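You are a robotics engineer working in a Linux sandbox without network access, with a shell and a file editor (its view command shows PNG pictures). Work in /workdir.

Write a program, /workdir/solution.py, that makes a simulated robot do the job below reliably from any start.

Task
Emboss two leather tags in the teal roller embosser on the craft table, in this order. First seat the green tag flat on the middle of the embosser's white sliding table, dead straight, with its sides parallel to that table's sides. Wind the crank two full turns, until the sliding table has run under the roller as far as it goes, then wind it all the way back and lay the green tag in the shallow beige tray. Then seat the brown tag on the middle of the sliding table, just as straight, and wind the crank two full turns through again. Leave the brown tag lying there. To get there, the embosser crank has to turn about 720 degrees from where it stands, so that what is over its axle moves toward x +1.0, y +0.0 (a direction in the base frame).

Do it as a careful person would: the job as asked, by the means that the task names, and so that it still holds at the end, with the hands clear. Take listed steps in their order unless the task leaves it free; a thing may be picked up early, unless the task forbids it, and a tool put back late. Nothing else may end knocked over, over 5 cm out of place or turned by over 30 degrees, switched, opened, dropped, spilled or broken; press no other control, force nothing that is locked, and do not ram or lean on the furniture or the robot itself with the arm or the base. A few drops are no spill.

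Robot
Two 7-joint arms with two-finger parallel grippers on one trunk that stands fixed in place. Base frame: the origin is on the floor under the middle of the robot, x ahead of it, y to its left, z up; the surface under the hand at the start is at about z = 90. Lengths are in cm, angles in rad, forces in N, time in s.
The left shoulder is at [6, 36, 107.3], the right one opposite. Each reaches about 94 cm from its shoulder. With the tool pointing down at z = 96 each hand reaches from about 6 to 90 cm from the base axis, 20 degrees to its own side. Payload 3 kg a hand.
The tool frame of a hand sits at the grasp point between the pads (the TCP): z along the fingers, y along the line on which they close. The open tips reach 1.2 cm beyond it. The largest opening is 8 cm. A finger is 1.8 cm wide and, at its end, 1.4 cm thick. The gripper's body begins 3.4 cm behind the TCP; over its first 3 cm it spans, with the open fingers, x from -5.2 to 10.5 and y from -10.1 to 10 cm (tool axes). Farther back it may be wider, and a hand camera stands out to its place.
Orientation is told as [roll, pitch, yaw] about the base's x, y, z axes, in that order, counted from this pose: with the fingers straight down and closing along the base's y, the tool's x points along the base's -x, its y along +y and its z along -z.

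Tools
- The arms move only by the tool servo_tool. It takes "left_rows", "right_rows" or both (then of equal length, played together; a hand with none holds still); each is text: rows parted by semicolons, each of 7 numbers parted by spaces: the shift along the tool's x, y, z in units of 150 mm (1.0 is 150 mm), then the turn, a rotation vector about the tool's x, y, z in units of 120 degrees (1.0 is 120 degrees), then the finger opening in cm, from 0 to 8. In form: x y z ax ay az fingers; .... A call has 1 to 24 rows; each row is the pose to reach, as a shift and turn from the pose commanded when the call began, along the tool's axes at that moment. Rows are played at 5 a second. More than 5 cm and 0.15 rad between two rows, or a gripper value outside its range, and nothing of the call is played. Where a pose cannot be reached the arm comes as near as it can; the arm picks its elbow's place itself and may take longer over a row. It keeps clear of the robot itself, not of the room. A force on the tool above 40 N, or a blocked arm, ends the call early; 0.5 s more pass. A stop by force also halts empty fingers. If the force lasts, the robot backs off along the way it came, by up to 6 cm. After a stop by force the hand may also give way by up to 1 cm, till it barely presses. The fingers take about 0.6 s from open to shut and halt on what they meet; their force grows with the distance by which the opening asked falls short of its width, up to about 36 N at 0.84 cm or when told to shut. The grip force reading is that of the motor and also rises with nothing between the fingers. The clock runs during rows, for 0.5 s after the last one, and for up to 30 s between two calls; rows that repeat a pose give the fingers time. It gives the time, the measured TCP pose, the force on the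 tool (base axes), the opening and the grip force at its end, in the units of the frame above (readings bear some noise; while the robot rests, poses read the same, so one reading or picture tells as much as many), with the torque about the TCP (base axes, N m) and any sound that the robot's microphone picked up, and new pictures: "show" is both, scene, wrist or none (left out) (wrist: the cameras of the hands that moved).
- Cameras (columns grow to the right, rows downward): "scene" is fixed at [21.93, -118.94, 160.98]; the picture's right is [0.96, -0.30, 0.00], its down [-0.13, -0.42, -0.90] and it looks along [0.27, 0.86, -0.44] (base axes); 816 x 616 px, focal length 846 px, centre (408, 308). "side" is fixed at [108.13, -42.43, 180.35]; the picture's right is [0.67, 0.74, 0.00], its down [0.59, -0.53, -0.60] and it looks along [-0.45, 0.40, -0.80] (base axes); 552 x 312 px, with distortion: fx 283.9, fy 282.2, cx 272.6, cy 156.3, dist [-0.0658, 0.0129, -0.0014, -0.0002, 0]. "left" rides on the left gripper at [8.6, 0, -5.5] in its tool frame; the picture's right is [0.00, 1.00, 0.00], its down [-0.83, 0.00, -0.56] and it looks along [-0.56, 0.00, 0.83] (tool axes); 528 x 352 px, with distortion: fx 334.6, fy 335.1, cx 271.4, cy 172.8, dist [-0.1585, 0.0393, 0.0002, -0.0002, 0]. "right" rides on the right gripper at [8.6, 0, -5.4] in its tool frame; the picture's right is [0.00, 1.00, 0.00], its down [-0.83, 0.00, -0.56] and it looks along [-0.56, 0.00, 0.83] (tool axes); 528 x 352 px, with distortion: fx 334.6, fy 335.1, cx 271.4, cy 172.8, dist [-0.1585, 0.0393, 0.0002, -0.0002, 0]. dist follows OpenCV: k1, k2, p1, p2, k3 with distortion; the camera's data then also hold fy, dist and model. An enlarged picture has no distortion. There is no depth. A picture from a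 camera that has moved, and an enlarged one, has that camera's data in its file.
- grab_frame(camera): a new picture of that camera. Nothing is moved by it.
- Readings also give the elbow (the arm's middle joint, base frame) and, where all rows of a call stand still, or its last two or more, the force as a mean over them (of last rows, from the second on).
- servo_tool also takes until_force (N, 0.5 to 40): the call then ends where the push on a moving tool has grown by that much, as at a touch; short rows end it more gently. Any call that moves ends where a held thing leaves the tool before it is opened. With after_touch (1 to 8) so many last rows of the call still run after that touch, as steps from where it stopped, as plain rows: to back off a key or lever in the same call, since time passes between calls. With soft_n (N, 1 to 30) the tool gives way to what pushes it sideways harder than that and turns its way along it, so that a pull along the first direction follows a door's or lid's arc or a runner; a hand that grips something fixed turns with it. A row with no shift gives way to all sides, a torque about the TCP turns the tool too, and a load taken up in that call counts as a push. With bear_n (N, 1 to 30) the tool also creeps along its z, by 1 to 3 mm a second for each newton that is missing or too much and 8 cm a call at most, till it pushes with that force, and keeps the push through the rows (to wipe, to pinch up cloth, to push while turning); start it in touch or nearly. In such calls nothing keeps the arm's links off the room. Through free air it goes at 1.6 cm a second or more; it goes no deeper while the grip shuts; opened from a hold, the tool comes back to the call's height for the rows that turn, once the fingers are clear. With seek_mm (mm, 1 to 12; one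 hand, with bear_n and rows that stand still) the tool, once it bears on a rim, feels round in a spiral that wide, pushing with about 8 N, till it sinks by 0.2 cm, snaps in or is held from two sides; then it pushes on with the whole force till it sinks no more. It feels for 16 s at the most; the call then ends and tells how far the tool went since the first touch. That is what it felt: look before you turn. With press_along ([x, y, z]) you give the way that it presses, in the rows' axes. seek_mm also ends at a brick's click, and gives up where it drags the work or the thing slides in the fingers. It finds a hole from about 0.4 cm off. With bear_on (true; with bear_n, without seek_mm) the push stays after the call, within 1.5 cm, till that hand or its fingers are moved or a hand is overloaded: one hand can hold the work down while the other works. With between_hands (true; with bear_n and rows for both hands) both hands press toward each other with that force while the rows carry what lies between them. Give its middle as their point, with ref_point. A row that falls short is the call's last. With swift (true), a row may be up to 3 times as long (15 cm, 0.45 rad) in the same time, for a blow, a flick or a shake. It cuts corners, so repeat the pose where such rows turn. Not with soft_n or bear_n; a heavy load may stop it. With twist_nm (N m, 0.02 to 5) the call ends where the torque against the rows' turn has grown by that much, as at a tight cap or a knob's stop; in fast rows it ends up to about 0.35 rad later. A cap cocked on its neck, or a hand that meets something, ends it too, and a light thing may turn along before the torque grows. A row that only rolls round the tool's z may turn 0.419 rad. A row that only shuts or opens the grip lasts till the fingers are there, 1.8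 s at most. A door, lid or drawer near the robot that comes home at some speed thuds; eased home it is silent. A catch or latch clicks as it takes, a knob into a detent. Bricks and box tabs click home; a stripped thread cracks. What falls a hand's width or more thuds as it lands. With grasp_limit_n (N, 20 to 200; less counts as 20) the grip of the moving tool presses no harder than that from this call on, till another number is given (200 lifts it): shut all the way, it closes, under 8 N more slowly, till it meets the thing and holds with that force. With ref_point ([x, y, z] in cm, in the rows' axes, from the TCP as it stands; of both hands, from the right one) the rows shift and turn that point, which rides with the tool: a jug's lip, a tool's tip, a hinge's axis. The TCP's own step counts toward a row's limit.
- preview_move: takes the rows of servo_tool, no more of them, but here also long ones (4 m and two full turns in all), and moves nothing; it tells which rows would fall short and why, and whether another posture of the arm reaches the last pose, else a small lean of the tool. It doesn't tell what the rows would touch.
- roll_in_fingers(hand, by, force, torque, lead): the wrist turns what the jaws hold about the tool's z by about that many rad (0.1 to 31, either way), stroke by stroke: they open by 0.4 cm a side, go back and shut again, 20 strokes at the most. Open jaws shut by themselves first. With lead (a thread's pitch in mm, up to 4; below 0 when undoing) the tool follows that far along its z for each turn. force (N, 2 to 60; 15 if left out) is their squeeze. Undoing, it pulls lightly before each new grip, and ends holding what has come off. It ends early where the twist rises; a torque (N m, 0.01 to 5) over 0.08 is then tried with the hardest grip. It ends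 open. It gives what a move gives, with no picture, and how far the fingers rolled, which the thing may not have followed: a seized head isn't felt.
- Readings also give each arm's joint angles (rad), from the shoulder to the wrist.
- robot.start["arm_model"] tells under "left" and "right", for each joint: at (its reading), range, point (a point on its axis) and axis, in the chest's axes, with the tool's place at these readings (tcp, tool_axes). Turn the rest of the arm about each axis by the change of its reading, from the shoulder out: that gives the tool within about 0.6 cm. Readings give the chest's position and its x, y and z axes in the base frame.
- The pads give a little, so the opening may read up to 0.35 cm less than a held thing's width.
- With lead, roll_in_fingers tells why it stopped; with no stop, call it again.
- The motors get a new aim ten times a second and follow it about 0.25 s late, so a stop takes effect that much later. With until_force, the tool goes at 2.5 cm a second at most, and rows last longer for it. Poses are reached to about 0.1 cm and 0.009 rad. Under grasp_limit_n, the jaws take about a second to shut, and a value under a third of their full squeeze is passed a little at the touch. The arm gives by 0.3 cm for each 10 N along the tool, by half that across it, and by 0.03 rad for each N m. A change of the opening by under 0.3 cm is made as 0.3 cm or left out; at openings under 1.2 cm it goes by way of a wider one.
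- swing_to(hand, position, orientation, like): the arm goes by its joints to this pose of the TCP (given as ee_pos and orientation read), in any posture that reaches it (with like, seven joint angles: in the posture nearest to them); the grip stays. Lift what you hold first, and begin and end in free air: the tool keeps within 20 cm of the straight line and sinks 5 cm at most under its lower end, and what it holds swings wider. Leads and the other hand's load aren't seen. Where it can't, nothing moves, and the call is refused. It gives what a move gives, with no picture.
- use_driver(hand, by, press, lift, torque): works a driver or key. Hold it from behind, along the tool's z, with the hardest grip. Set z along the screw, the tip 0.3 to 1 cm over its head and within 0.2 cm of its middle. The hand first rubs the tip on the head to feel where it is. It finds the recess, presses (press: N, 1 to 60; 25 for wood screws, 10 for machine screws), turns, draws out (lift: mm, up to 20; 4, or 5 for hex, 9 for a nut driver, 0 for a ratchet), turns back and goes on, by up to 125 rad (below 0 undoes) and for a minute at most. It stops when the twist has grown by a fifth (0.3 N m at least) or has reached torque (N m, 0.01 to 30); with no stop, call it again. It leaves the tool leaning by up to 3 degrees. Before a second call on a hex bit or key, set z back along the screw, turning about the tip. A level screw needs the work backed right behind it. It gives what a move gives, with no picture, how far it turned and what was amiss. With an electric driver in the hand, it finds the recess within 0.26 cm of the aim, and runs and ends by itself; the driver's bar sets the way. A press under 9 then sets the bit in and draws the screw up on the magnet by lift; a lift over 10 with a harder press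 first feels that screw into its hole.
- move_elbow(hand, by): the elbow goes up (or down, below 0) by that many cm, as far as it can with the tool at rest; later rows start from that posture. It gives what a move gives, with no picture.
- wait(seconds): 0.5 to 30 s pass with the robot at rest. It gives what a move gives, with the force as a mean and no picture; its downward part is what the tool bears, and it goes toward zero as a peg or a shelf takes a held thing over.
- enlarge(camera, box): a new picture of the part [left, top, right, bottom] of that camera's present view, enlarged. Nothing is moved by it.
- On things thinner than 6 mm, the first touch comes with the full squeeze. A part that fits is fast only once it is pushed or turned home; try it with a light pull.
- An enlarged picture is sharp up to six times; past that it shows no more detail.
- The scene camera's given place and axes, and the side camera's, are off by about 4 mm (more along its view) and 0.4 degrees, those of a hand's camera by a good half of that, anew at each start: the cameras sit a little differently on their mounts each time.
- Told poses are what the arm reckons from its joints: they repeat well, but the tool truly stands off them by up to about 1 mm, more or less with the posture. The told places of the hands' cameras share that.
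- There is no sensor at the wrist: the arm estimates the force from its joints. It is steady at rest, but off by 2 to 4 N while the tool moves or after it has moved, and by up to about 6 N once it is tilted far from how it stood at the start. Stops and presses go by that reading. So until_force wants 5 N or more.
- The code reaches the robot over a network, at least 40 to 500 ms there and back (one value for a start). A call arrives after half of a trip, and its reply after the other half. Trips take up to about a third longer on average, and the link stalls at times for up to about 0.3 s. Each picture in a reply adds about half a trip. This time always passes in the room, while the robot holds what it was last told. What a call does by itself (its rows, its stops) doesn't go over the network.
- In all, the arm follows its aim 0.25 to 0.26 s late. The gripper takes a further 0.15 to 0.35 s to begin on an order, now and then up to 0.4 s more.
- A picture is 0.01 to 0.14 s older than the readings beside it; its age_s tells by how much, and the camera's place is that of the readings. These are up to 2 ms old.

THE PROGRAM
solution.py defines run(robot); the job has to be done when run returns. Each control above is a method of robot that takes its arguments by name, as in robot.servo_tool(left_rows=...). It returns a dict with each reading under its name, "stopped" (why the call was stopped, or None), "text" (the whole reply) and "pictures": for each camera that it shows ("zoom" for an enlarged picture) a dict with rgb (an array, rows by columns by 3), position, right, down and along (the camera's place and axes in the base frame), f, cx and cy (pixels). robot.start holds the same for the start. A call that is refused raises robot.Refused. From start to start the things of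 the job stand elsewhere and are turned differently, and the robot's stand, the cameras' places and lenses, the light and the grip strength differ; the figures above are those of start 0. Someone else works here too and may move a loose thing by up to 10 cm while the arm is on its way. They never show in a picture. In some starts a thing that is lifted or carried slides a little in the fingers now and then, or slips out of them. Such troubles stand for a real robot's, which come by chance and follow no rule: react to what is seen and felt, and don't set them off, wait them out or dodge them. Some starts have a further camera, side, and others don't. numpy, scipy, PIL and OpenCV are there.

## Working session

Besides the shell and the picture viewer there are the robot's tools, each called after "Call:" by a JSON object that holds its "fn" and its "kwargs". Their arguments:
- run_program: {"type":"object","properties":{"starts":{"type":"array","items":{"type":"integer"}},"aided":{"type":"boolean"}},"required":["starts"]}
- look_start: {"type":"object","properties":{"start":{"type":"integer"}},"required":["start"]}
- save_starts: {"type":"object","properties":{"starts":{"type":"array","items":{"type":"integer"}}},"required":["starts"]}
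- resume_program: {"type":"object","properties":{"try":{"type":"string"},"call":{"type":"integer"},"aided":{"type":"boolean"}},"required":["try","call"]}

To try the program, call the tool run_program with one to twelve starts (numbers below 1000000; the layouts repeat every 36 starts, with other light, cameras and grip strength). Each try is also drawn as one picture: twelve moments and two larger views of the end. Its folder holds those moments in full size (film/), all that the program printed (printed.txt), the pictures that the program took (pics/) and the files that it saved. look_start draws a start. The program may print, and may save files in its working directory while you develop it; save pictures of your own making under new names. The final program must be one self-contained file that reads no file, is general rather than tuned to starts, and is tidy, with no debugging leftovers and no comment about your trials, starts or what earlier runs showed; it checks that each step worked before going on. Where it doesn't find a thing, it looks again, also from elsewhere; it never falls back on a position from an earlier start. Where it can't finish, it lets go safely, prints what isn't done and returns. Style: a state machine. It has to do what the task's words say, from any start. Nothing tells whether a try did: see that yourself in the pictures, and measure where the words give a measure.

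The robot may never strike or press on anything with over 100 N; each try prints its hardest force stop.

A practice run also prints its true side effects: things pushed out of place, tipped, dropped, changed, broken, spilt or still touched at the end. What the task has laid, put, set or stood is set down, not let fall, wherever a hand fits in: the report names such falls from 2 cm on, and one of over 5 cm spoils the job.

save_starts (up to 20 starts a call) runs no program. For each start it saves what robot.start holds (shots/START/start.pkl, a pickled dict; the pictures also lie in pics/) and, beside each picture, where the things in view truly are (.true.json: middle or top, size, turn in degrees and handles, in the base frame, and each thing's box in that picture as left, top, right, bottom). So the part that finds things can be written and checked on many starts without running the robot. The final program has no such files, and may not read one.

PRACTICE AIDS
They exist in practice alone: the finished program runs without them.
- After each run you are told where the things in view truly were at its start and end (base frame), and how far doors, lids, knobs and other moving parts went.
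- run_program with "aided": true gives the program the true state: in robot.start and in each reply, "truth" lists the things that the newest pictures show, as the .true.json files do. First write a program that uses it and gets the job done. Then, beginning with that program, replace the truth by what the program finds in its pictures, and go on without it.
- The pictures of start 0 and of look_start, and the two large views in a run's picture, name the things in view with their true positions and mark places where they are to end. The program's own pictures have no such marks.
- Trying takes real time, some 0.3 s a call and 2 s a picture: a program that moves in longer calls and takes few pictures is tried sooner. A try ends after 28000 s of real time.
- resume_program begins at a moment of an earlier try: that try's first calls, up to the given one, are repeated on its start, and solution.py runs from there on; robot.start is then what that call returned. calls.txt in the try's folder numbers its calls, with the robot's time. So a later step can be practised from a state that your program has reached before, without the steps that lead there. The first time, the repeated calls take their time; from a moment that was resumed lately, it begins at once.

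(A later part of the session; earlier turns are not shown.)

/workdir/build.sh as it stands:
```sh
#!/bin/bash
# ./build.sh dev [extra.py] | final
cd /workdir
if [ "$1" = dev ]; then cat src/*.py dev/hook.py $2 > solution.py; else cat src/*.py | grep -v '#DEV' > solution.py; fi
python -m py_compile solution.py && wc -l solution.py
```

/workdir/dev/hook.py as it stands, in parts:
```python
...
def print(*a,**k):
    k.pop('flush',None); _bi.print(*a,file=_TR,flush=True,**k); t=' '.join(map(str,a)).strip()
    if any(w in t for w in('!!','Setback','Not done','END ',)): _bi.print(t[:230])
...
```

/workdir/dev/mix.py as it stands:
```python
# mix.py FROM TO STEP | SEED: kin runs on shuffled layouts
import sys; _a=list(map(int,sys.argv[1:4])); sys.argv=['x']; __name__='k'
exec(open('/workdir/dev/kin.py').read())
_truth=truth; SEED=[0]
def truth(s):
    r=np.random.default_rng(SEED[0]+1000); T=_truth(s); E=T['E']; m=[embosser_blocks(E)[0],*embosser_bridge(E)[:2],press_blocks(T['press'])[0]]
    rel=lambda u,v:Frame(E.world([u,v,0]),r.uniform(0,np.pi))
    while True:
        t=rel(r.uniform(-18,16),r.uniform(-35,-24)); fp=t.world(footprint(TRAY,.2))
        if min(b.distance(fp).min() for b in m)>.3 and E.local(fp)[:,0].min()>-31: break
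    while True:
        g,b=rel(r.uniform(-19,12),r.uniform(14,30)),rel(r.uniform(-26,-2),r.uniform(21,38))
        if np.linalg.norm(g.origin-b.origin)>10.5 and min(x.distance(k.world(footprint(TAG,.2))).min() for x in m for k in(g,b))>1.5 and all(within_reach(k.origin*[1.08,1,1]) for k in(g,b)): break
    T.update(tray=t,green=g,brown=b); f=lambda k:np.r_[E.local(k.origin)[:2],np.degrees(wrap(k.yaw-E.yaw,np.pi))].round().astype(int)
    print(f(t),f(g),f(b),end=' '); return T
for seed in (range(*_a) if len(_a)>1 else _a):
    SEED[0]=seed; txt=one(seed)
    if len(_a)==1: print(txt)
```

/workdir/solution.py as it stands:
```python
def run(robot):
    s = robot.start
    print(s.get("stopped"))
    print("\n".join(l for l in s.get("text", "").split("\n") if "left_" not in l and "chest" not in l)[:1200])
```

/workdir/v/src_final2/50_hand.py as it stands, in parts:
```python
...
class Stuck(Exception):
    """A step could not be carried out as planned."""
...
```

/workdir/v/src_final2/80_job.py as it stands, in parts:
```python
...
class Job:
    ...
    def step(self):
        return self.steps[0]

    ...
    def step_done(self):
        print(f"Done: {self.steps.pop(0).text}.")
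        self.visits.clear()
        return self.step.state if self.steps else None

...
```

```bash
cd /workdir; cat > dev/stress_giveup.py <<'EOF'

# ---- dev: laying always fails, on the seat (odd hash) or in the tray; no winding
WORK[:]=[WORK[0],WORK[1],WORK[2],WORK[4],WORK[5]]
Job.take_crank=lambda self:self.step_done()
MOST_SETBACKS=2
_ol=Job.lay_tag
def _lay(self):
    if self.step.target==('seat' if self.bench.embosser.origin[0]>68 else 'tray'): raise Stuck('forced')
    return _ol(self)
Job.lay_tag=_lay
EOF
./build.sh dev dev/stress_giveup.py
```

```text
1766 solution.py
```

Call:
{"fn": "run_program", "kwargs": {"starts": [19,4], "aided": true}}

```text
start 19: the program ran to its end; ended at 145 s after 39 calls; force stops 0; side effects: none; picture: runs/029_start19/film.png
truly, at the start (base frame, cm): leather tag middle [76.3, 28.4, 90.2], turned 51.0 degrees; embosser table top [58.5, 0.0, 95.0], turned -90.0 degrees; embosser crank middle [70.0, -14.8, 105.3], turned to 0.0 degrees (shut 0.0, open 720.0); finished work tray top [60.1, -24.5, 90.2], turned -178.0 degrees; leather tag middle [56.4, 35.9, 90.2], turned 131.0 degrees; embosser yoke middle [70.0, 0.0, 101.2], slid to -0.0 (shut 0.0, open 0.8); finished work tray middle [60.1, -24.5, 92.0], turned -178.0 degrees; embosser table middle [63.3, 0.0, 94.5], slid to 0.0 (shut 0.0, open 16.0); embosser roller middle [70.0, 0.0, 97.8], turned to 0.0 degrees (shut 0.0, open 360.0)
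truly, at the end (base frame, cm): leather tag middle [76.3, 28.2, 90.2], turned 51.0 degrees; embosser table top [58.5, 0.0, 95.0], turned -90.0 degrees; embosser crank middle [70.0, -14.8, 105.3], turned to 0.0 degrees (shut 0.0, open 720.0); finished work tray top [60.1, -24.5, 90.2], turned -178.0 degrees; leather tag middle [56.4, 35.9, 90.2], turned 131.0 degrees; badge press lever middle [64.2, -63.1, 127.0], turned to -0.0 degrees (shut 0.0, open 65.0); badge press ram middle [64.0, -57.0, 105.1], slid to -0.0 (shut 0.0, open 5.0)
truly, parts that move: embosser crank turns from 0 (shut) to 720 (open) degrees: 0 at the start, 0 to 0 on the way, 0 at the end; embosser yoke slides from 0 (shut) to 8 (open) mm: -0 at the start, -0 to -0 on the way, -0 at the end; embosser table slides from 0 (shut) to 160 (open) mm: 0 at the start, 0 to 0 on the way, 0 at the end; embosser roller turns from 0 (shut) to 360 (open) degrees: 0 at the start, 0 to 0 on the way, 0 at the end; badge press ram slides from 0 (shut) to 50 (open) mm: -0 at the start, -0 to -0 on the way, -0 at the end; craft pen drawer slides from 0 (shut) to 368 (open) mm: 0 at the start, 0 to 0 on the way, 0 at the end; badge press lever turns from 0 (shut) to 65 (open) degrees: -0 at the start, -0 to -0 on the way, -0 at the end
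Setback in lay_tag: forced
Setback in lay_tag: forced
Not done: seat the green tag on the sliding table.
Not done: wind the green tag through.
Not done: lay the green tag in the tray.
Not done: seat the brown tag on the sliding table.
END calls 39 t 144.5 max elbow dev 4.8 cpu 50

start 4: the program ran to its end; ended at 238 s after 80 calls; force stops 0; side effects: none; picture: runs/029_start4/film.png
truly, at the start (base frame, cm): leather tag middle [61.6, 33.0, 90.2], turned -120.0 degrees; embosser table top [53.5, 5.0, 95.0], turned -90.0 degrees; embosser crank middle [65.0, -9.8, 105.3], turned to 0.0 degrees (shut 0.0, open 720.0); finished work tray top [53.3, -22.0, 90.2], turned 130.0 degrees; leather tag middle [42.6, 39.6, 90.2], turned 48.0 degrees; embosser yoke middle [65.0, 5.0, 101.2], slid to -0.0 (shut 0.0, open 0.8); embosser roller middle [65.0, 5.0, 97.8], turned to 0.0 degrees (shut 0.0, open 360.0); finished work tray middle [53.3, -22.0, 92.0], turned 130.0 degrees; embosser table middle [58.3, 5.0, 94.5], slid to 0.0 (shut 0.0, open 16.0)
truly, at the end (base frame, cm): leather tag middle [53.7, 4.8, 95.2], turned -89.0 degrees; embosser table top [53.5, 5.0, 95.0], turned -90.0 degrees; embosser crank middle [65.0, -9.8, 105.3], turned to 0.0 degrees (shut 0.0, open 720.0); finished work tray top [54.7, -23.1, 90.2], turned 129.0 degrees; leather tag middle [42.6, 39.6, 90.2], turned 48.0 degrees; badge press lever middle [59.2, -58.1, 127.0], turned to -0.0 degrees (shut 0.0, open 65.0); badge press ram middle [59.0, -52.0, 105.1], slid to -0.0 (shut 0.0, open 5.0)
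truly, parts that move: embosser crank turns from 0 (shut) to 720 (open) degrees: 0 at the start, 0 to 0 on the way, 0 at the end; embosser yoke slides from 0 (shut) to 8 (open) mm: -0 at the start, -0 to -0 on the way, -0 at the end; embosser roller turns from 0 (shut) to 360 (open) degrees: 0 at the start, 0 to 0 on the way, 0 at the end; embosser table slides from 0 (shut) to 160 (open) mm: 0 at the start, 0 to 0 on the way, 0 at the end; badge press lever turns from 0 (shut) to 65 (open) degrees: -0 at the start, -0 to -0 on the way, -0 at the end; badge press ram slides from 0 (shut) to 50 (open) mm: -0 at the start, -0 to -0 on the way, -0 at the end; craft pen drawer slides from 0 (shut) to 368 (open) mm: 0 at the start, 0 to 0 on the way, 0 at the end
Setback in lay_tag: forced
Setback in lay_tag: forced
Not done: lay the green tag in the tray.
Not done: seat the brown tag on the sliding table.
END calls 80 t 237.6 max elbow dev 6.4 cpu 61
```

```bash
cd /workdir; ./build.sh final; cmp solution.py v/solution_final2.py && echo "same as final2"
```

```text
1692 solution.py
same as final2
```

Call:
{"fn": "run_program", "kwargs": {"starts": [232,233,234,235,236,238,240,242,243,245,248,218]}}

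```text
start 232: the program ran to its end; ended at 436 s after 123 calls; force stops 0; side effects: none; picture: runs/030_start232/film.png
truly, at the start (base frame, cm): leather tag middle [52.0, -20.7, 90.2], turned -78.0 degrees; embosser table top [44.9, -37.8, 95.0], turned -135.0 degrees; embosser crank middle [42.6, -56.4, 105.3], turned to 0.0 degrees (shut 0.0, open 720.0); finished work tray top [28.4, -60.7, 90.2], turned 108.0 degrees; leather tag middle [55.4, -6.4, 90.2], turned -58.0 degrees; embosser yoke middle [53.0, -46.0, 101.2], slid to -0.0 (shut 0.0, open 0.8); embosser roller middle [53.0, -46.0, 97.8], turned to 0.0 degrees (shut 0.0, open 360.0); embosser table middle [48.3, -41.2, 94.5], slid to 0.0 (shut 0.0, open 16.0); finished work tray middle [28.4, -60.7, 92.0], turned 108.0 degrees
truly, at the end (base frame, cm): leather tag middle [27.6, -60.7, 90.6], turned 34.0 degrees; embosser table top [56.2, -49.1, 95.0], turned -135.0 degrees; embosser crank middle [42.6, -56.4, 105.3], turned to 720.0 degrees (shut 0.0, open 720.0); finished work tray top [28.4, -60.8, 90.2], turned 108.0 degrees; leather tag middle [56.1, -49.0, 95.2], turned -135.0 degrees; embosser yoke middle [53.0, -46.0, 101.3], slid to 0.06 (shut 0.0, open 0.8); embosser roller middle [53.0, -46.0, 97.9], turned to 215.2 degrees (shut 0.0, open 360.0); embosser table middle [59.6, -52.5, 94.5], slid to 16.0 (shut 0.0, open 16.0); finished work tray middle [28.4, -60.8, 92.0], turned 108.0 degrees
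truly, parts that move: embosser crank turns from 0 (shut) to 720 (open) degrees: 0 at the start, 0 to 720 on the way, 720 at the end; embosser yoke slides from 0 (shut) to 8 (open) mm: -0 at the start, -0 to 0.6 on the way, 0.6 at the end; embosser roller turns from 0 (shut) to 360 (open) degrees: 0 at the start, -2.5 to 218 on the way, 215.2 at the end; embosser table slides from 0 (shut) to 160 (open) mm: 0 at the start, 0 to 160 on the way, 160 at the end; badge press lever turns from 0 (shut) to 65 (open) degrees: -0 at the start, -0 to -0 on the way, -0 at the end; badge press ram slides from 0 (shut) to 50 (open) mm: -0 at the start, -0 to -0 on the way, -0 at the end; craft pen drawer slides from 0 (shut) to 368 (open) mm: 0 at the start, 0 to 0 on the way, 0 at the end
Done: find the embosser, the tray and the tags.
The green tag lies 0.10 cm off the middle and 0.08 degrees off straight.
Done: seat the green tag on the sliding table.
Done: wind the green tag through.
Setback in wind: something holds the crank back
Done: wind the sliding table back.
Done: lay the green tag in the tray.
The brown tag lies 0.06 cm off the middle and 0.09 degrees off straight.
Done: seat the brown tag on the sliding table.
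Done: wind the brown tag through.
Done: leave the tray where it stood.
Done: take the hands clear.

start 233: the program ran to its end; ended at 380 s after 113 calls; force stops 0; side effects: none; picture: runs/030_start233/film.png
truly, at the start (base frame, cm): leather tag middle [55.5, 21.7, 90.2], turned 14.0 degrees; embosser table top [53.5, -5.0, 95.0], turned -90.0 degrees; embosser crank middle [65.0, -19.7, 105.3], turned to 0.0 degrees (shut 0.0, open 720.0); finished work tray top [54.8, -34.7, 90.2], turned -33.0 degrees; leather tag middle [45.5, 26.2, 90.2], turned 158.0 degrees; badge press lever middle [59.2, -68.1, 127.0], turned to -0.0 degrees (shut 0.0, open 65.0); badge press ram middle [59.0, -62.0, 105.1], slid to -0.0 (shut 0.0, open 5.0); finished work tray middle [54.8, -34.7, 92.0], turned -33.0 degrees; embosser yoke middle [65.0, -5.0, 101.2], slid to -0.0 (shut 0.0, open 0.8); embosser roller middle [65.0, -5.0, 97.8], turned to 0.0 degrees (shut 0.0, open 360.0); embosser table middle [58.3, -5.0, 94.5], slid to 0.0 (shut 0.0, open 16.0)
truly, at the end (base frame, cm): leather tag middle [57.4, -39.6, 90.6], turned 91.0 degrees; embosser table top [69.5, -5.0, 95.0], turned -90.0 degrees; embosser crank middle [65.0, -19.7, 105.3], turned to 720.0 degrees (shut 0.0, open 720.0); finished work tray top [54.6, -34.9, 90.2], turned -33.0 degrees; leather tag middle [69.3, -5.0, 95.2], turned 90.0 degrees; badge press lever middle [59.2, -68.1, 127.0], turned to -0.0 degrees (shut 0.0, open 65.0); badge press ram middle [59.0, -62.0, 105.1], slid to -0.0 (shut 0.0, open 5.0); finished work tray middle [54.6, -34.9, 92.0], turned -33.0 degrees
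truly, parts that move: embosser crank turns from 0 (shut) to 720 (open) degrees: 0 at the start, 0 to 720 on the way, 720 at the end; badge press lever turns from 0 (shut) to 65 (open) degrees: -0 at the start, -0 to -0 on the way, -0 at the end; badge press ram slides from 0 (shut) to 50 (open) mm: -0 at the start, -0 to -0 on the way, -0 at the end; embosser yoke slides from 0 (shut) to 8 (open) mm: -0 at the start, -0 to 0.6 on the way, 0.6 at the end; embosser roller turns from 0 (shut) to 360 (open) degrees: 0 at the start, -2.2 to 220.7 on the way, 214.1 at the end; embosser table slides from 0 (shut) to 160 (open) mm: 0 at the start, 0 to 160 on the way, 160 at the end; craft pen drawer slides from 0 (shut) to 368 (open) mm: 0 at the start, 0 to 0 on the way, 0 at the end
Done: find the embosser, the tray and the tags.
The green tag lies 0.07 cm off the middle and 0.06 degrees off straight.
Done: seat the green tag on the sliding table.
Done: wind the green tag through.
Done: wind the sliding table back.
Done: lay the green tag in the tray.
The brown tag lies 0.14 cm off the middle and 0.15 degrees off straight.
Done: seat the brown tag on the sliding table.
Done: wind the brown tag through.
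Done: leave the tray where it stood.
Done: take the hands clear.

start 234: the program ran to its end; ended at 395 s after 114 calls; force stops 0; side effects: none; picture: runs/030_start234/film.png
truly, at the start (base frame, cm): leather tag middle [59.7, 35.7, 90.2], turned 80.0 degrees; embosser table top [53.5, 10.0, 95.0], turned -90.0 degrees; embosser crank middle [65.0, -4.8, 105.3], turned to 0.0 degrees (shut 0.0, open 720.0); finished work tray top [76.5, -19.8, 90.2], turned 118.0 degrees; leather tag middle [49.4, 42.5, 90.2], turned -76.0 degrees; embosser yoke middle [65.0, 10.0, 101.2], slid to -0.0 (shut 0.0, open 0.8); embosser roller middle [65.0, 10.0, 97.8], turned to 0.0 degrees (shut 0.0, open 360.0); embosser table middle [58.3, 10.0, 94.5], slid to 0.0 (shut 0.0, open 16.0); badge press ram middle [59.0, -47.0, 105.1], slid to -0.0 (shut 0.0, open 5.0); badge press lever middle [59.2, -53.1, 127.0], turned to -0.0 degrees (shut 0.0, open 65.0); finished work tray middle [76.5, -19.8, 92.0], turned 118.0 degrees
truly, at the end (base frame, cm): leather tag middle [77.8, -18.2, 90.6], turned 89.0 degrees; embosser table top [69.5, 10.0, 95.0], turned -90.0 degrees; embosser crank middle [65.0, -4.8, 105.3], turned to 720.0 degrees (shut 0.0, open 720.0); finished work tray top [78.2, -18.1, 90.2], turned 118.0 degrees; leather tag middle [69.4, 9.9, 95.2], turned -90.0 degrees; badge press lever middle [59.2, -53.1, 127.0], turned to -0.0 degrees (shut 0.0, open 65.0); badge press ram middle [59.0, -47.0, 105.1], slid to -0.0 (shut 0.0, open 5.0); badge blank middle [45.0, -69.0, 90.6], turned -90.0 degrees; badge blank middle [54.0, -69.0, 90.6], turned -90.0 degrees
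truly, parts that move: embosser crank turns from 0 (shut) to 720 (open) degrees: 0 at the start, 0 to 720 on the way, 720 at the end; embosser yoke slides from 0 (shut) to 8 (open) mm: -0 at the start, -0 to 0.6 on the way, 0.6 at the end; embosser roller turns from 0 (shut) to 360 (open) degrees: 0 at the start, -2.4 to 221.4 on the way, 217.3 at the end; embosser table slides from 0 (shut) to 160 (open) mm: 0 at the start, 0 to 160 on the way, 160 at the end; badge press ram slides from 0 (shut) to 50 (open) mm: -0 at the start, -0 to -0 on the way, -0 at the end; badge press lever turns from 0 (shut) to 65 (open) degrees: -0 at the start, -0 to -0 on the way, -0 at the end; craft pen drawer slides from 0 (shut) to 368 (open) mm: 0 at the start, 0 to 0 on the way, 0 at the end
Done: find the embosser, the tray and the tags.
The green tag lies 0.13 cm off the middle and 0.10 degrees off straight.
Done: seat the green tag on the sliding table.
Done: wind the green tag through.
Done: wind the sliding table back.
Done: lay the green tag in the tray.
The brown tag lies 0.07 cm off the middle and 0.16 degrees off straight.
Done: seat the brown tag on the sliding table.
Done: wind the brown tag through.
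Done: leave the tray where it stood.
Done: take the hands clear.

start 235: the program ran to its end; ended at 378 s after 115 calls; force stops 0; side effects: none; picture: runs/030_start235/film.png
truly, at the start (base frame, cm): leather tag middle [76.3, 28.4, 90.2], turned 51.0 degrees; embosser table top [58.5, 0.0, 95.0], turned -90.0 degrees; embosser crank middle [70.0, -14.7, 105.3], turned to 0.0 degrees (shut 0.0, open 720.0); finished work tray top [60.1, -24.5, 90.2], turned -178.0 degrees; leather tag middle [56.4, 35.9, 90.2], turned 131.0 degrees; finished work tray middle [60.1, -24.5, 92.0], turned -178.0 degrees; badge press ram middle [64.0, -57.0, 105.1], slid to -0.0 (shut 0.0, open 5.0); badge press lever middle [64.2, -63.1, 127.0], turned to -0.0 degrees (shut 0.0, open 65.0); embosser yoke middle [70.0, 0.0, 101.2], slid to -0.0 (shut 0.0, open 0.8); embosser roller middle [70.0, 0.0, 97.8], turned to 0.0 degrees (shut 0.0, open 360.0); embosser table middle [63.3, 0.0, 94.5], slid to 0.0 (shut 0.0, open 16.0)
truly, at the end (base frame, cm): leather tag middle [60.2, -25.0, 90.6], turned 89.0 degrees; embosser table top [74.5, 0.0, 95.0], turned -90.0 degrees; embosser crank middle [70.0, -14.7, 105.3], turned to 720.0 degrees (shut 0.0, open 720.0); finished work tray top [60.3, -24.8, 90.2], turned -178.0 degrees; leather tag middle [74.4, 0.0, 95.2], turned 90.0 degrees; badge press lever middle [64.2, -63.1, 127.0], turned to -0.0 degrees (shut 0.0, open 65.0); badge press ram middle [64.0, -57.0, 105.1], slid to -0.0 (shut 0.0, open 5.0)
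truly, parts that move: embosser crank turns from 0 (shut) to 720 (open) degrees: 0 at the start, 0 to 720 on the way, 720 at the end; badge press ram slides from 0 (shut) to 50 (open) mm: -0 at the start, -0 to -0 on the way, -0 at the end; badge press lever turns from 0 (shut) to 65 (open) degrees: -0 at the start, -0 to -0 on the way, -0 at the end; embosser yoke slides from 0 (shut) to 8 (open) mm: -0 at the start, -0 to 0.6 on the way, 0.6 at the end; embosser roller turns from 0 (shut) to 360 (open) degrees: 0 at the start, -2.4 to 218.9 on the way, 218 at the end; embosser table slides from 0 (shut) to 160 (open) mm: 0 at the start, 0 to 160 on the way, 160 at the end; craft pen drawer slides from 0 (shut) to 368 (open) mm: 0 at the start, 0 to 0 on the way, 0 at the end
Done: find the embosser, the tray and the tags.
The green tag lies 0.04 cm off the middle and 0.61 degrees off straight.
Done: seat the green tag on the sliding table.
Done: wind the green tag through.
Done: wind the sliding table back.
Done: lay the green tag in the tray.
The brown tag lies 0.02 cm off the middle and 0.09 degrees off straight.
Done: seat the brown tag on the sliding table.
Done: wind the brown tag through.
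Done: leave the tray where it stood.
Done: take the hands clear.

start 236: the program ran to its end; ended at 417 s after 115 calls; force stops 0; side effects: none; picture: runs/030_start236/film.png
truly, at the start (base frame, cm): leather tag middle [52.3, 13.5, 90.2], turned 11.0 degrees; embosser table top [58.5, 0.0, 95.0], turned -90.0 degrees; embosser crank middle [70.0, -14.7, 105.3], turned to 0.0 degrees (shut 0.0, open 720.0); finished work tray top [66.0, -31.0, 90.2], turned -20.0 degrees; leather tag middle [50.6, 32.1, 90.2], turned 24.0 degrees; badge press lever middle [64.2, -63.1, 127.0], turned to -0.0 degrees (shut 0.0, open 65.0); embosser yoke middle [70.0, 0.0, 101.2], slid to -0.0 (shut 0.0, open 0.8); badge press ram middle [64.0, -57.0, 105.1], slid to -0.0 (shut 0.0, open 5.0); embosser roller middle [70.0, 0.0, 97.8], turned to 0.0 degrees (shut 0.0, open 360.0); embosser table middle [63.3, 0.0, 94.5], slid to 0.0 (shut 0.0, open 16.0); finished work tray middle [66.0, -31.0, 92.0], turned -20.0 degrees
truly, at the end (base frame, cm): leather tag middle [65.7, -31.1, 90.6], turned 79.0 degrees; embosser table top [74.5, 0.0, 95.0], turned -90.0 degrees; embosser crank middle [70.0, -14.7, 105.3], turned to 720.0 degrees (shut 0.0, open 720.0); finished work tray top [66.1, -31.0, 90.2], turned -21.0 degrees; leather tag middle [74.2, 0.0, 95.2], turned 90.0 degrees; badge press lever middle [64.2, -63.1, 127.0], turned to -0.0 degrees (shut 0.0, open 65.0); badge press ram middle [64.0, -57.0, 105.1], slid to -0.0 (shut 0.0, open 5.0)
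truly, parts that move: embosser crank turns from 0 (shut) to 720 (open) degrees: 0 at the start, 0 to 720 on the way, 720 at the end; badge press lever turns from 0 (shut) to 65 (open) degrees: -0 at the start, -0 to -0 on the way, -0 at the end; embosser yoke slides from 0 (shut) to 8 (open) mm: -0 at the start, -0 to 0.6 on the way, 0.6 at the end; badge press ram slides from 0 (shut) to 50 (open) mm: -0 at the start, -0 to -0 on the way, -0 at the end; embosser roller turns from 0 (shut) to 360 (open) degrees: 0 at the start, -2.5 to 215.2 on the way, 212.9 at the end; embosser table slides from 0 (shut) to 160 (open) mm: 0 at the start, 0 to 160 on the way, 160 at the end; craft pen drawer slides from 0 (shut) to 368 (open) mm: 0 at the start, 0 to 0 on the way, 0 at the end
Done: find the embosser, the tray and the tags.
The green tag lies 0.18 cm off the middle and 0.09 degrees off straight.
Done: seat the green tag on the sliding table.
Done: wind the green tag through.
Done: wind the sliding table back.
Done: lay the green tag in the tray.
The brown tag lies 0.19 cm off the middle and 0.00 degrees off straight.
Done: seat the brown tag on the sliding table.
Done: wind the brown tag through.
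Done: leave the tray where it stood.
Done: take the hands clear.

start 238: the program ran to its end; ended at 406 s after 109 calls; force stops 0; side effects: none; picture: runs/030_start238/film.png
truly, at the start (base frame, cm): leather tag middle [76.9, 23.6, 90.2], turned -125.0 degrees; embosser table top [58.5, 0.0, 95.0], turned -90.0 degrees; embosser crank middle [70.0, -14.7, 105.3], turned to 0.0 degrees (shut 0.0, open 720.0); finished work tray top [81.1, -34.9, 90.2], turned 0.0 degrees; leather tag middle [65.9, 26.0, 90.2], turned -162.0 degrees; embosser yoke middle [70.0, 0.0, 101.2], slid to -0.0 (shut 0.0, open 0.8); embosser roller middle [70.0, 0.0, 97.8], turned to 0.0 degrees (shut 0.0, open 360.0); badge press ram middle [64.0, -57.0, 105.1], slid to -0.0 (shut 0.0, open 5.0); embosser table middle [63.3, 0.0, 94.5], slid to 0.0 (shut 0.0, open 16.0); badge press lever middle [64.2, -63.1, 127.0], turned to -0.0 degrees (shut 0.0, open 65.0); finished work tray middle [81.1, -34.9, 92.0], turned 0.0 degrees
truly, at the end (base frame, cm): leather tag middle [80.9, -34.6, 90.6], turned -90.0 degrees; embosser table top [74.5, 0.0, 95.0], turned -90.0 degrees; embosser crank middle [70.0, -14.7, 105.3], turned to 720.0 degrees (shut 0.0, open 720.0); finished work tray top [81.7, -34.9, 90.2], turned 0.0 degrees; leather tag middle [74.5, 0.1, 95.2], turned -90.0 degrees; badge press lever middle [64.2, -63.1, 127.0], turned to -0.0 degrees (shut 0.0, open 65.0); badge press ram middle [64.0, -57.0, 105.1], slid to -0.0 (shut 0.0, open 5.0)
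truly, parts that move: embosser crank turns from 0 (shut) to 720 (open) degrees: 0 at the start, 0 to 720 on the way, 720 at the end; embosser yoke slides from 0 (shut) to 8 (open) mm: -0 at the start, -0 to 0.6 on the way, 0.6 at the end; embosser roller turns from 0 (shut) to 360 (open) degrees: 0 at the start, -2.3 to 218.5 on the way, 218.5 at the end; badge press ram slides from 0 (shut) to 50 (open) mm: -0 at the start, -0 to -0 on the way, -0 at the end; embosser table slides from 0 (shut) to 160 (open) mm: 0 at the start, 0 to 160 on the way, 160 at the end; badge press lever turns from 0 (shut) to 65 (open) degrees: -0 at the start, -0 to -0 on the way, -0 at the end; craft pen drawer slides from 0 (shut) to 368 (open) mm: 0 at the start, 0 to 0 on the way, 0 at the end
Done: find the embosser, the tray and the tags.
The green tag lies 0.11 cm off the middle and 0.06 degrees off straight.
Done: seat the green tag on the sliding table.
Done: wind the green tag through.
Done: wind the sliding table back.
The tag is not in the fingers.
Done: lay the green tag in the tray.
The brown tag lies 0.10 cm off the middle and 0.01 degrees off straight.
Done: seat the brown tag on the sliding table.
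Done: wind the brown tag through.
Done: leave the tray where it stood.
Done: take the hands clear.

start 240: the program ran to its end; ended at 426 s after 121 calls; force stops 0; side effects: none; picture: runs/030_start240/film.png
truly, at the start (base frame, cm): leather tag middle [75.6, 24.1, 90.2], turned -52.0 degrees; embosser table top [53.5, 5.0, 95.0], turned -90.0 degrees; embosser crank middle [65.0, -9.7, 105.3], turned to 0.0 degrees (shut 0.0, open 720.0); finished work tray top [60.7, -22.8, 90.2], turned -3.0 degrees; leather tag middle [56.9, 34.8, 90.2], turned -122.0 degrees; badge press ram middle [59.0, -52.0, 105.1], slid to -0.0 (shut 0.0, open 5.0); finished work tray middle [60.7, -22.8, 92.0], turned -3.0 degrees; badge press lever middle [59.2, -58.1, 127.0], turned to -0.0 degrees (shut 0.0, open 65.0); embosser yoke middle [65.0, 5.0, 101.2], slid to -0.0 (shut 0.0, open 0.8); embosser roller middle [65.0, 5.0, 97.8], turned to 0.0 degrees (shut 0.0, open 360.0); embosser table middle [58.3, 5.0, 94.5], slid to 0.0 (shut 0.0, open 16.0)
truly, at the end (base frame, cm): leather tag middle [61.2, -24.1, 90.6], turned 89.0 degrees; embosser table top [69.5, 5.0, 95.0], turned -90.0 degrees; embosser crank middle [65.0, -9.7, 105.3], turned to 720.0 degrees (shut 0.0, open 720.0); finished work tray top [61.3, -23.6, 90.2], turned -4.0 degrees; leather tag middle [69.3, 5.0, 95.2], turned -90.0 degrees; badge press lever middle [59.2, -58.1, 127.0], turned to -0.0 degrees (shut 0.0, open 65.0); badge press ram middle [59.0, -52.0, 105.1], slid to -0.0 (shut 0.0, open 5.0)
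truly, parts that move: embosser crank turns from 0 (shut) to 720 (open) degrees: 0 at the start, 0 to 720 on the way, 720 at the end; badge press ram slides from 0 (shut) to 50 (open) mm: -0 at the start, -0 to -0 on the way, -0 at the end; badge press lever turns from 0 (shut) to 65 (open) degrees: -0 at the start, -0 to -0 on the way, -0 at the end; embosser yoke slides from 0 (shut) to 8 (open) mm: -0 at the start, -0 to 0.6 on the way, 0.6 at the end; embosser roller turns from 0 (shut) to 360 (open) degrees: 0 at the start, -2.6 to 216.2 on the way, 213.4 at the end; embosser table slides from 0 (shut) to 160 (open) mm: 0 at the start, 0 to 160 on the way, 160 at the end; craft pen drawer slides from 0 (shut) to 368 (open) mm: 0 at the start, 0 to 0 on the way, 0 at the end
Done: find the embosser, the tray and the tags.
The green tag lies 0.12 cm off the middle and 0.18 degrees off straight.
Done: seat the green tag on the sliding table.
Done: wind the green tag through.
Done: wind the sliding table back.
Done: lay the green tag in the tray.
The brown tag lies 0.14 cm off the middle and 0.18 degrees off straight.
Done: seat the brown tag on the sliding table.
Done: wind the brown tag through.
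Done: leave the tray where it stood.
Done: take the hands clear.

start 242: the program ran to its end; ended at 410 s after 125 calls; force stops 0; side effects: none; picture: runs/030_start242/film.png
truly, at the start (base frame, cm): leather tag middle [53.9, 21.0, 90.2], turned -21.0 degrees; embosser table top [53.5, 0.0, 95.0], turned -90.0 degrees; embosser crank middle [65.0, -14.7, 105.3], turned to 0.0 degrees (shut 0.0, open 720.0); finished work tray top [47.2, -29.0, 90.2], turned 0.0 degrees; leather tag middle [51.1, 33.0, 90.2], turned -48.0 degrees; badge press lever middle [59.2, -63.1, 127.0], turned to -0.0 degrees (shut 0.0, open 65.0); embosser yoke middle [65.0, 0.0, 101.2], slid to -0.0 (shut 0.0, open 0.8); finished work tray middle [47.2, -29.0, 92.0], turned 0.0 degrees; badge press ram middle [59.0, -57.0, 105.1], slid to -0.0 (shut 0.0, open 5.0); embosser roller middle [65.0, 0.0, 97.8], turned to 0.0 degrees (shut 0.0, open 360.0); embosser table middle [58.3, 0.0, 94.5], slid to 0.0 (shut 0.0, open 16.0)
truly, at the end (base frame, cm): leather tag middle [46.9, -29.7, 90.6], turned 102.0 degrees; embosser table top [69.5, 0.0, 95.0], turned -90.0 degrees; embosser crank middle [65.0, -14.7, 105.3], turned to 720.0 degrees (shut 0.0, open 720.0); finished work tray top [47.1, -29.4, 90.2], turned 0.0 degrees; leather tag middle [69.3, 0.0, 95.2], turned -90.0 degrees; badge press lever middle [59.2, -63.1, 127.0], turned to -0.0 degrees (shut 0.0, open 65.0); badge press ram middle [59.0, -57.0, 105.1], slid to -0.0 (shut 0.0, open 5.0); finished work tray middle [47.1, -29.4, 92.0], turned 0.0 degrees
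truly, parts that move: embosser crank turns from 0 (shut) to 720 (open) degrees: 0 at the start, 0 to 720 on the way, 720 at the end; badge press lever turns from 0 (shut) to 65 (open) degrees: -0 at the start, -0 to -0 on the way, -0 at the end; embosser yoke slides from 0 (shut) to 8 (open) mm: -0 at the start, -0 to 0.6 on the way, 0.6 at the end; badge press ram slides from 0 (shut) to 50 (open) mm: -0 at the start, -0 to -0 on the way, -0 at the end; embosser roller turns from 0 (shut) to 360 (open) degrees: 0 at the start, -2.1 to 219 on the way, 215.2 at the end; embosser table slides from 0 (shut) to 160 (open) mm: 0 at the start, 0 to 160 on the way, 160 at the end; craft pen drawer slides from 0 (shut) to 368 (open) mm: 0 at the start, 0 to 0 on the way, 0 at the end
Done: find the embosser, the tray and the tags.
The green tag lies 0.12 cm off the middle and 0.17 degrees off straight.
Done: seat the green tag on the sliding table.
Done: wind the green tag through.
Done: wind the sliding table back.
Done: lay the green tag in the tray.
The tag is not in the fingers.
The brown tag lies 0.08 cm off the middle and 0.14 degrees off straight.
Done: seat the brown tag on the sliding table.
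Done: wind the brown tag through.
Done: leave the tray where it stood.
Done: take the hands clear.

start 243: the program ran to its end; ended at 487 s after 144 calls; force stops 0; side effects: none; picture: runs/030_start243/film.png
truly, at the start (base frame, cm): leather tag middle [76.6, 24.7, 90.2], turned -168.0 degrees; embosser table top [58.5, 0.0, 95.0], turned -90.0 degrees; embosser crank middle [70.0, -14.8, 105.3], turned to 0.0 degrees (shut 0.0, open 720.0); finished work tray top [73.7, -30.3, 90.2], turned 82.0 degrees; leather tag middle [44.1, 34.8, 90.2], turned -9.0 degrees; embosser yoke middle [70.0, 0.0, 101.2], slid to -0.0 (shut 0.0, open 0.8); embosser roller middle [70.0, 0.0, 97.8], turned to 0.0 degrees (shut 0.0, open 360.0); embosser table middle [63.3, 0.0, 94.5], slid to 0.0 (shut 0.0, open 16.0)
truly, at the end (base frame, cm): leather tag middle [72.3, -28.6, 90.6], turned -78.0 degrees; embosser table top [74.5, 0.0, 95.0], turned -90.0 degrees; embosser crank middle [70.0, -14.8, 105.3], turned to 720.0 degrees (shut 0.0, open 720.0); finished work tray top [72.5, -28.4, 90.2], turned 81.0 degrees; leather tag middle [74.5, 0.1, 95.2], turned 90.0 degrees; badge press lever middle [64.2, -63.1, 127.0], turned to -0.0 degrees (shut 0.0, open 65.0); badge press ram middle [64.0, -57.0, 105.1], slid to -0.0 (shut 0.0, open 5.0)
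truly, parts that move: embosser crank turns from 0 (shut) to 720 (open) degrees: 0 at the start, 0 to 720 on the way, 720 at the end; embosser yoke slides from 0 (shut) to 8 (open) mm: -0 at the start, -0 to 0.6 on the way, 0.6 at the end; embosser roller turns from 0 (shut) to 360 (open) degrees: 0 at the start, -2.3 to 218.3 on the way, 218.3 at the end; embosser table slides from 0 (shut) to 160 (open) mm: 0 at the start, 0 to 160 on the way, 160 at the end; badge press lever turns from 0 (shut) to 65 (open) degrees: -0 at the start, -0 to -0 on the way, -0 at the end; badge press ram slides from 0 (shut) to 50 (open) mm: -0 at the start, -0 to -0 on the way, -0 at the end; craft pen drawer slides from 0 (shut) to 368 (open) mm: 0 at the start, 0 to 0 on the way, 0 at the end
Done: find the embosser, the tray and the tags.
The green tag lies 0.08 cm off the middle and 0.30 degrees off straight.
Done: seat the green tag on the sliding table.
Done: wind the green tag through.
Done: wind the sliding table back.
Done: lay the green tag in the tray.
The tag is not in the fingers.
The brown tag lies 0.10 cm off the middle and 0.05 degrees off straight.
Done: seat the brown tag on the sliding table.
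Done: wind the brown tag through.
Done: leave the tray where it stood.
Done: take the hands clear.

start 245: the program ran to its end; ended at 503 s after 148 calls; force stops 0; side effects: none; picture: runs/030_start245/film.png
truly, at the start (base frame, cm): leather tag middle [55.3, 5.4, 90.2], turned -61.0 degrees; embosser table top [58.5, -10.0, 95.0], turned -90.0 degrees; embosser crank middle [70.0, -24.8, 105.3], turned to 0.0 degrees (shut 0.0, open 720.0); finished work tray top [78.0, -36.5, 90.2], turned 38.0 degrees; leather tag middle [45.9, 23.9, 90.2], turned -99.0 degrees; embosser yoke middle [70.0, -10.0, 101.2], slid to -0.0 (shut 0.0, open 0.8); embosser roller middle [70.0, -10.0, 97.8], turned to 0.0 degrees (shut 0.0, open 360.0); embosser table middle [63.3, -10.0, 94.5], slid to 0.0 (shut 0.0, open 16.0); badge press lever middle [64.2, -73.1, 127.0], turned to -0.0 degrees (shut 0.0, open 65.0)
truly, at the end (base frame, cm): leather tag middle [78.1, -38.0, 90.6], turned 9.0 degrees; embosser table top [74.5, -10.0, 95.0], turned -90.0 degrees; embosser crank middle [70.0, -24.8, 105.3], turned to 720.0 degrees (shut 0.0, open 720.0); finished work tray top [78.0, -37.9, 90.2], turned 38.0 degrees; leather tag middle [74.4, -9.9, 95.2], turned -90.0 degrees; badge press lever middle [64.2, -73.1, 127.0], turned to -0.0 degrees (shut 0.0, open 65.0); badge press ram middle [64.0, -67.0, 105.1], slid to -0.0 (shut 0.0, open 5.0)
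truly, parts that move: embosser crank turns from 0 (shut) to 720 (open) degrees: 0 at the start, 0 to 720 on the way, 720 at the end; embosser yoke slides from 0 (shut) to 8 (open) mm: -0 at the start, -0 to 0.6 on the way, 0.6 at the end; embosser roller turns from 0 (shut) to 360 (open) degrees: 0 at the start, -2.2 to 220.5 on the way, 217 at the end; embosser table slides from 0 (shut) to 160 (open) mm: 0 at the start, 0 to 160 on the way, 160 at the end; badge press lever turns from 0 (shut) to 65 (open) degrees: -0 at the start, -0 to -0 on the way, -0 at the end; badge press ram slides from 0 (shut) to 50 (open) mm: -0 at the start, -0 to -0 on the way, -0 at the end; craft pen drawer slides from 0 (shut) to 368 (open) mm: 0 at the start, 0 to 0 on the way, 0 at the end
Done: find the embosser, the tray and the tags.
The tag is not in the fingers.
The green tag lies 0.03 cm off the middle and 0.11 degrees off straight.
Done: seat the green tag on the sliding table.
Done: wind the green tag through.
Done: wind the sliding table back.
The tag is not in the fingers.
Done: lay the green tag in the tray.
The brown tag lies 0.14 cm off the middle and 0.07 degrees off straight.
Done: seat the brown tag on the sliding table.
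Done: wind the brown tag through.
Done: leave the tray where it stood.
Done: take the hands clear.

start 248: the program ran to its end; ended at 385 s after 114 calls; force stops 0; side effects: none; picture: runs/030_start248/film.png
truly, at the start (base frame, cm): leather tag middle [68.6, 8.5, 90.2], turned -42.0 degrees; embosser table top [58.5, -10.0, 95.0], turned -90.0 degrees; embosser crank middle [70.0, -24.8, 105.3], turned to 0.0 degrees (shut 0.0, open 720.0); finished work tray top [54.1, -35.7, 90.2], turned -143.0 degrees; leather tag middle [43.2, 12.6, 90.2], turned -4.0 degrees; embosser yoke middle [70.0, -10.0, 101.2], slid to -0.0 (shut 0.0, open 0.8); embosser roller middle [70.0, -10.0, 97.8], turned to 0.0 degrees (shut 0.0, open 360.0); embosser table middle [63.3, -10.0, 94.5], slid to 0.0 (shut 0.0, open 16.0); finished work tray middle [54.1, -35.7, 92.0], turned -143.0 degrees
truly, at the end (base frame, cm): leather tag middle [55.6, -37.0, 90.6], turned 89.0 degrees; embosser table top [74.5, -10.0, 95.0], turned -90.0 degrees; embosser crank middle [70.0, -24.8, 105.3], turned to 720.0 degrees (shut 0.0, open 720.0); finished work tray top [55.7, -36.3, 90.2], turned -144.0 degrees; leather tag middle [74.3, -10.0, 95.2], turned -90.0 degrees; badge press lever middle [64.2, -73.1, 127.0], turned to -0.0 degrees (shut 0.0, open 65.0); badge press ram middle [64.0, -67.0, 105.1], slid to -0.0 (shut 0.0, open 5.0); finished work tray middle [55.7, -36.3, 92.0], turned -144.0 degrees
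truly, parts that move: embosser crank turns from 0 (shut) to 720 (open) degrees: 0 at the start, 0 to 720 on the way, 720 at the end; embosser yoke slides from 0 (shut) to 8 (open) mm: -0 at the start, -0 to 0.6 on the way, 0.6 at the end; embosser roller turns from 0 (shut) to 360 (open) degrees: 0 at the start, -2.3 to 216 on the way, 214.5 at the end; embosser table slides from 0 (shut) to 160 (open) mm: 0 at the start, 0 to 160 on the way, 160 at the end; badge press lever turns from 0 (shut) to 65 (open) degrees: -0 at the start, -0 to -0 on the way, -0 at the end; badge press ram slides from 0 (shut) to 50 (open) mm: -0 at the start, -0 to -0 on the way, -0 at the end; craft pen drawer slides from 0 (shut) to 368 (open) mm: 0 at the start, 0 to 0 on the way, 0 at the end
Done: find the embosser, the tray and the tags.
The green tag lies 0.27 cm off the middle and 0.11 degrees off straight.
Done: seat the green tag on the sliding table.
Done: wind the green tag through.
Done: wind the sliding table back.
Done: lay the green tag in the tray.
The brown tag lies 0.11 cm off the middle and 0.12 degrees off straight.
Done: seat the brown tag on the sliding table.
Done: wind the brown tag through.
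Done: leave the tray where it stood.
Done: take the hands clear.

start 218: the program ran to its end; ended at 450 s after 134 calls; force stops 0; side effects: none; picture: runs/030_start218/film.png
truly, at the start (base frame, cm): leather tag middle [76.0, -36.8, 90.2], turned -179.0 degrees; embosser table top [48.4, -34.3, 95.0], turned -135.0 degrees; embosser crank middle [46.2, -52.8, 105.3], turned to 0.0 degrees (shut 0.0, open 720.0); finished work tray top [38.6, -66.0, 90.2], turned -8.0 degrees; leather tag middle [54.8, -10.4, 90.2], turned -132.0 degrees; embosser yoke middle [56.6, -42.4, 101.2], slid to -0.0 (shut 0.0, open 0.8); embosser roller middle [56.6, -42.4, 97.8], turned to 0.0 degrees (shut 0.0, open 360.0); embosser table middle [51.8, -37.7, 94.5], slid to 0.0 (shut 0.0, open 16.0); finished work tray middle [38.6, -66.0, 92.0], turned -8.0 degrees
truly, at the end (base frame, cm): leather tag middle [37.9, -64.8, 90.6], turned -98.0 degrees; embosser table top [59.8, -45.6, 95.0], turned -135.0 degrees; embosser crank middle [46.2, -52.8, 105.3], turned to 720.0 degrees (shut 0.0, open 720.0); finished work tray top [38.2, -64.7, 90.2], turned -8.0 degrees; leather tag middle [59.7, -45.4, 95.2], turned -135.0 degrees; embosser yoke middle [56.6, -42.4, 101.3], slid to 0.06 (shut 0.0, open 0.8); embosser roller middle [56.6, -42.4, 97.9], turned to 214.3 degrees (shut 0.0, open 360.0); embosser table middle [63.1, -49.0, 94.5], slid to 16.0 (shut 0.0, open 16.0); finished work tray middle [38.2, -64.7, 92.0], turned -8.0 degrees
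truly, parts that move: embosser crank turns from 0 (shut) to 720 (open) degrees: 0 at the start, 0 to 720 on the way, 720 at the end; embosser yoke slides from 0 (shut) to 8 (open) mm: -0 at the start, -0 to 0.6 on the way, 0.6 at the end; embosser roller turns from 0 (shut) to 360 (open) degrees: 0 at the start, -2.4 to 214.8 on the way, 214.3 at the end; embosser table slides from 0 (shut) to 160 (open) mm: 0 at the start, 0 to 160 on the way, 160 at the end; badge press lever turns from 0 (shut) to 65 (open) degrees: -0 at the start, -0 to -0 on the way, -0 at the end; badge press ram slides from 0 (shut) to 50 (open) mm: -0 at the start, -0 to -0 on the way, -0 at the end; craft pen drawer slides from 0 (shut) to 368 (open) mm: 0 at the start, 0 to 0 on the way, 0 at the end
Done: find the embosser, the tray and the tags.
The green tag lies 0.24 cm off the middle and 0.06 degrees off straight.
Done: seat the green tag on the sliding table.
Done: wind the green tag through.
Done: wind the sliding table back.
The tag is not in the fingers.
Done: lay the green tag in the tray.
The brown tag lies 0.12 cm off the middle and 0.07 degrees off straight.
Done: seat the brown tag on the sliding table.
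Done: wind the brown tag through.
Done: leave the tray where it stood.
Done: take the hands clear.
```

```bash
cd /workdir; cmp solution.py v/solution_final2.py && cmp solution.py runs/030_start218/solution.py && cmp solution.py runs/026_start216/solution.py && echo "solution.py is the tested file"; pgrep -af "mix.py|kin.py|falls.py"; grep -nE "DEV|open\(|pickle|truth" solution.py; grep -c "not in the fingers" runs/026_*/printed.txt runs/030_*/printed.txt | grep -v ':0'; grep -H "Setback\|Not done" runs/026_*/printed.txt runs/030_*/printed.txt; grep -c "off the middle" runs/026_*/printed.txt runs/030_*/printed.txt | grep -v ':2'
```

```text
solution.py is the tested file
runs/026_start216/printed.txt:1
runs/026_start220/printed.txt:2
runs/026_start226/printed.txt:1
runs/026_start229/printed.txt:3
runs/030_start218/printed.txt:1
runs/030_start238/printed.txt:1
runs/030_start242/printed.txt:1
runs/030_start243/printed.txt:1
runs/030_start245/printed.txt:2
runs/026_start224/printed.txt:Setback in wind: something holds the crank back
runs/030_start232/printed.txt:Setback in wind: something holds the crank back
runs/026_start219/printed.txt:3
runs/026_start227/printed.txt:3
runs/026_start229/printed.txt:3
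```

View /workdir/runs/030_start233/film.png

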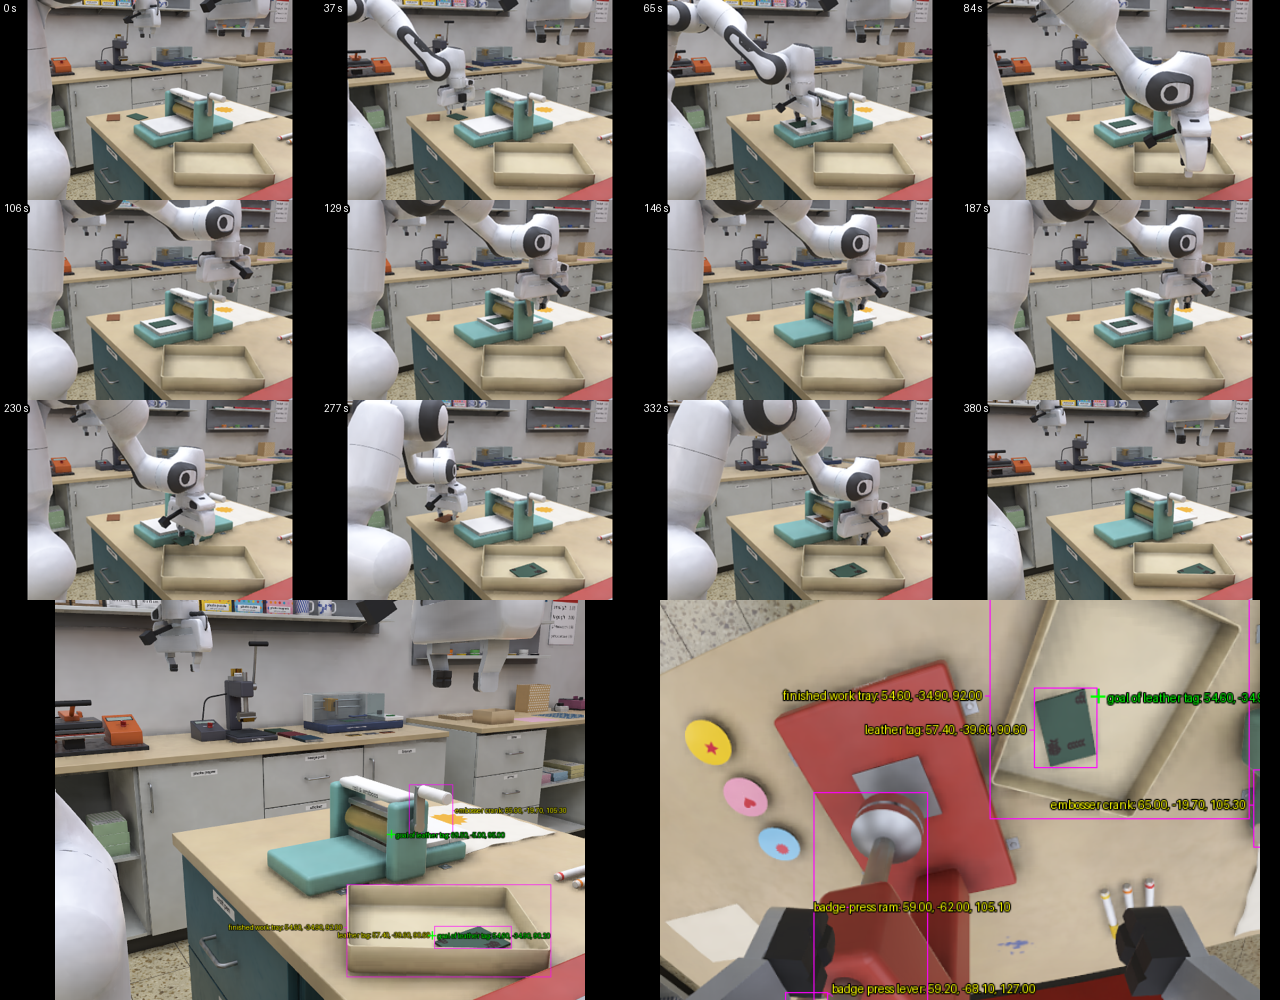

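```bash
cd /workdir && cmp solution.py v/solution_final2.py && echo "same as tested build" && python3 -c "import ast;ast.parse(open('solution.py').read());print('parses')" && wc -l solution.py && grep -nE "open\(|pickle|truth|DEV|imwrite|\.save\(" solution.py; grep -n "^def run" solution.py
```

```text
same as tested build
parses
1692 solution.py
1691:def run(robot):
```

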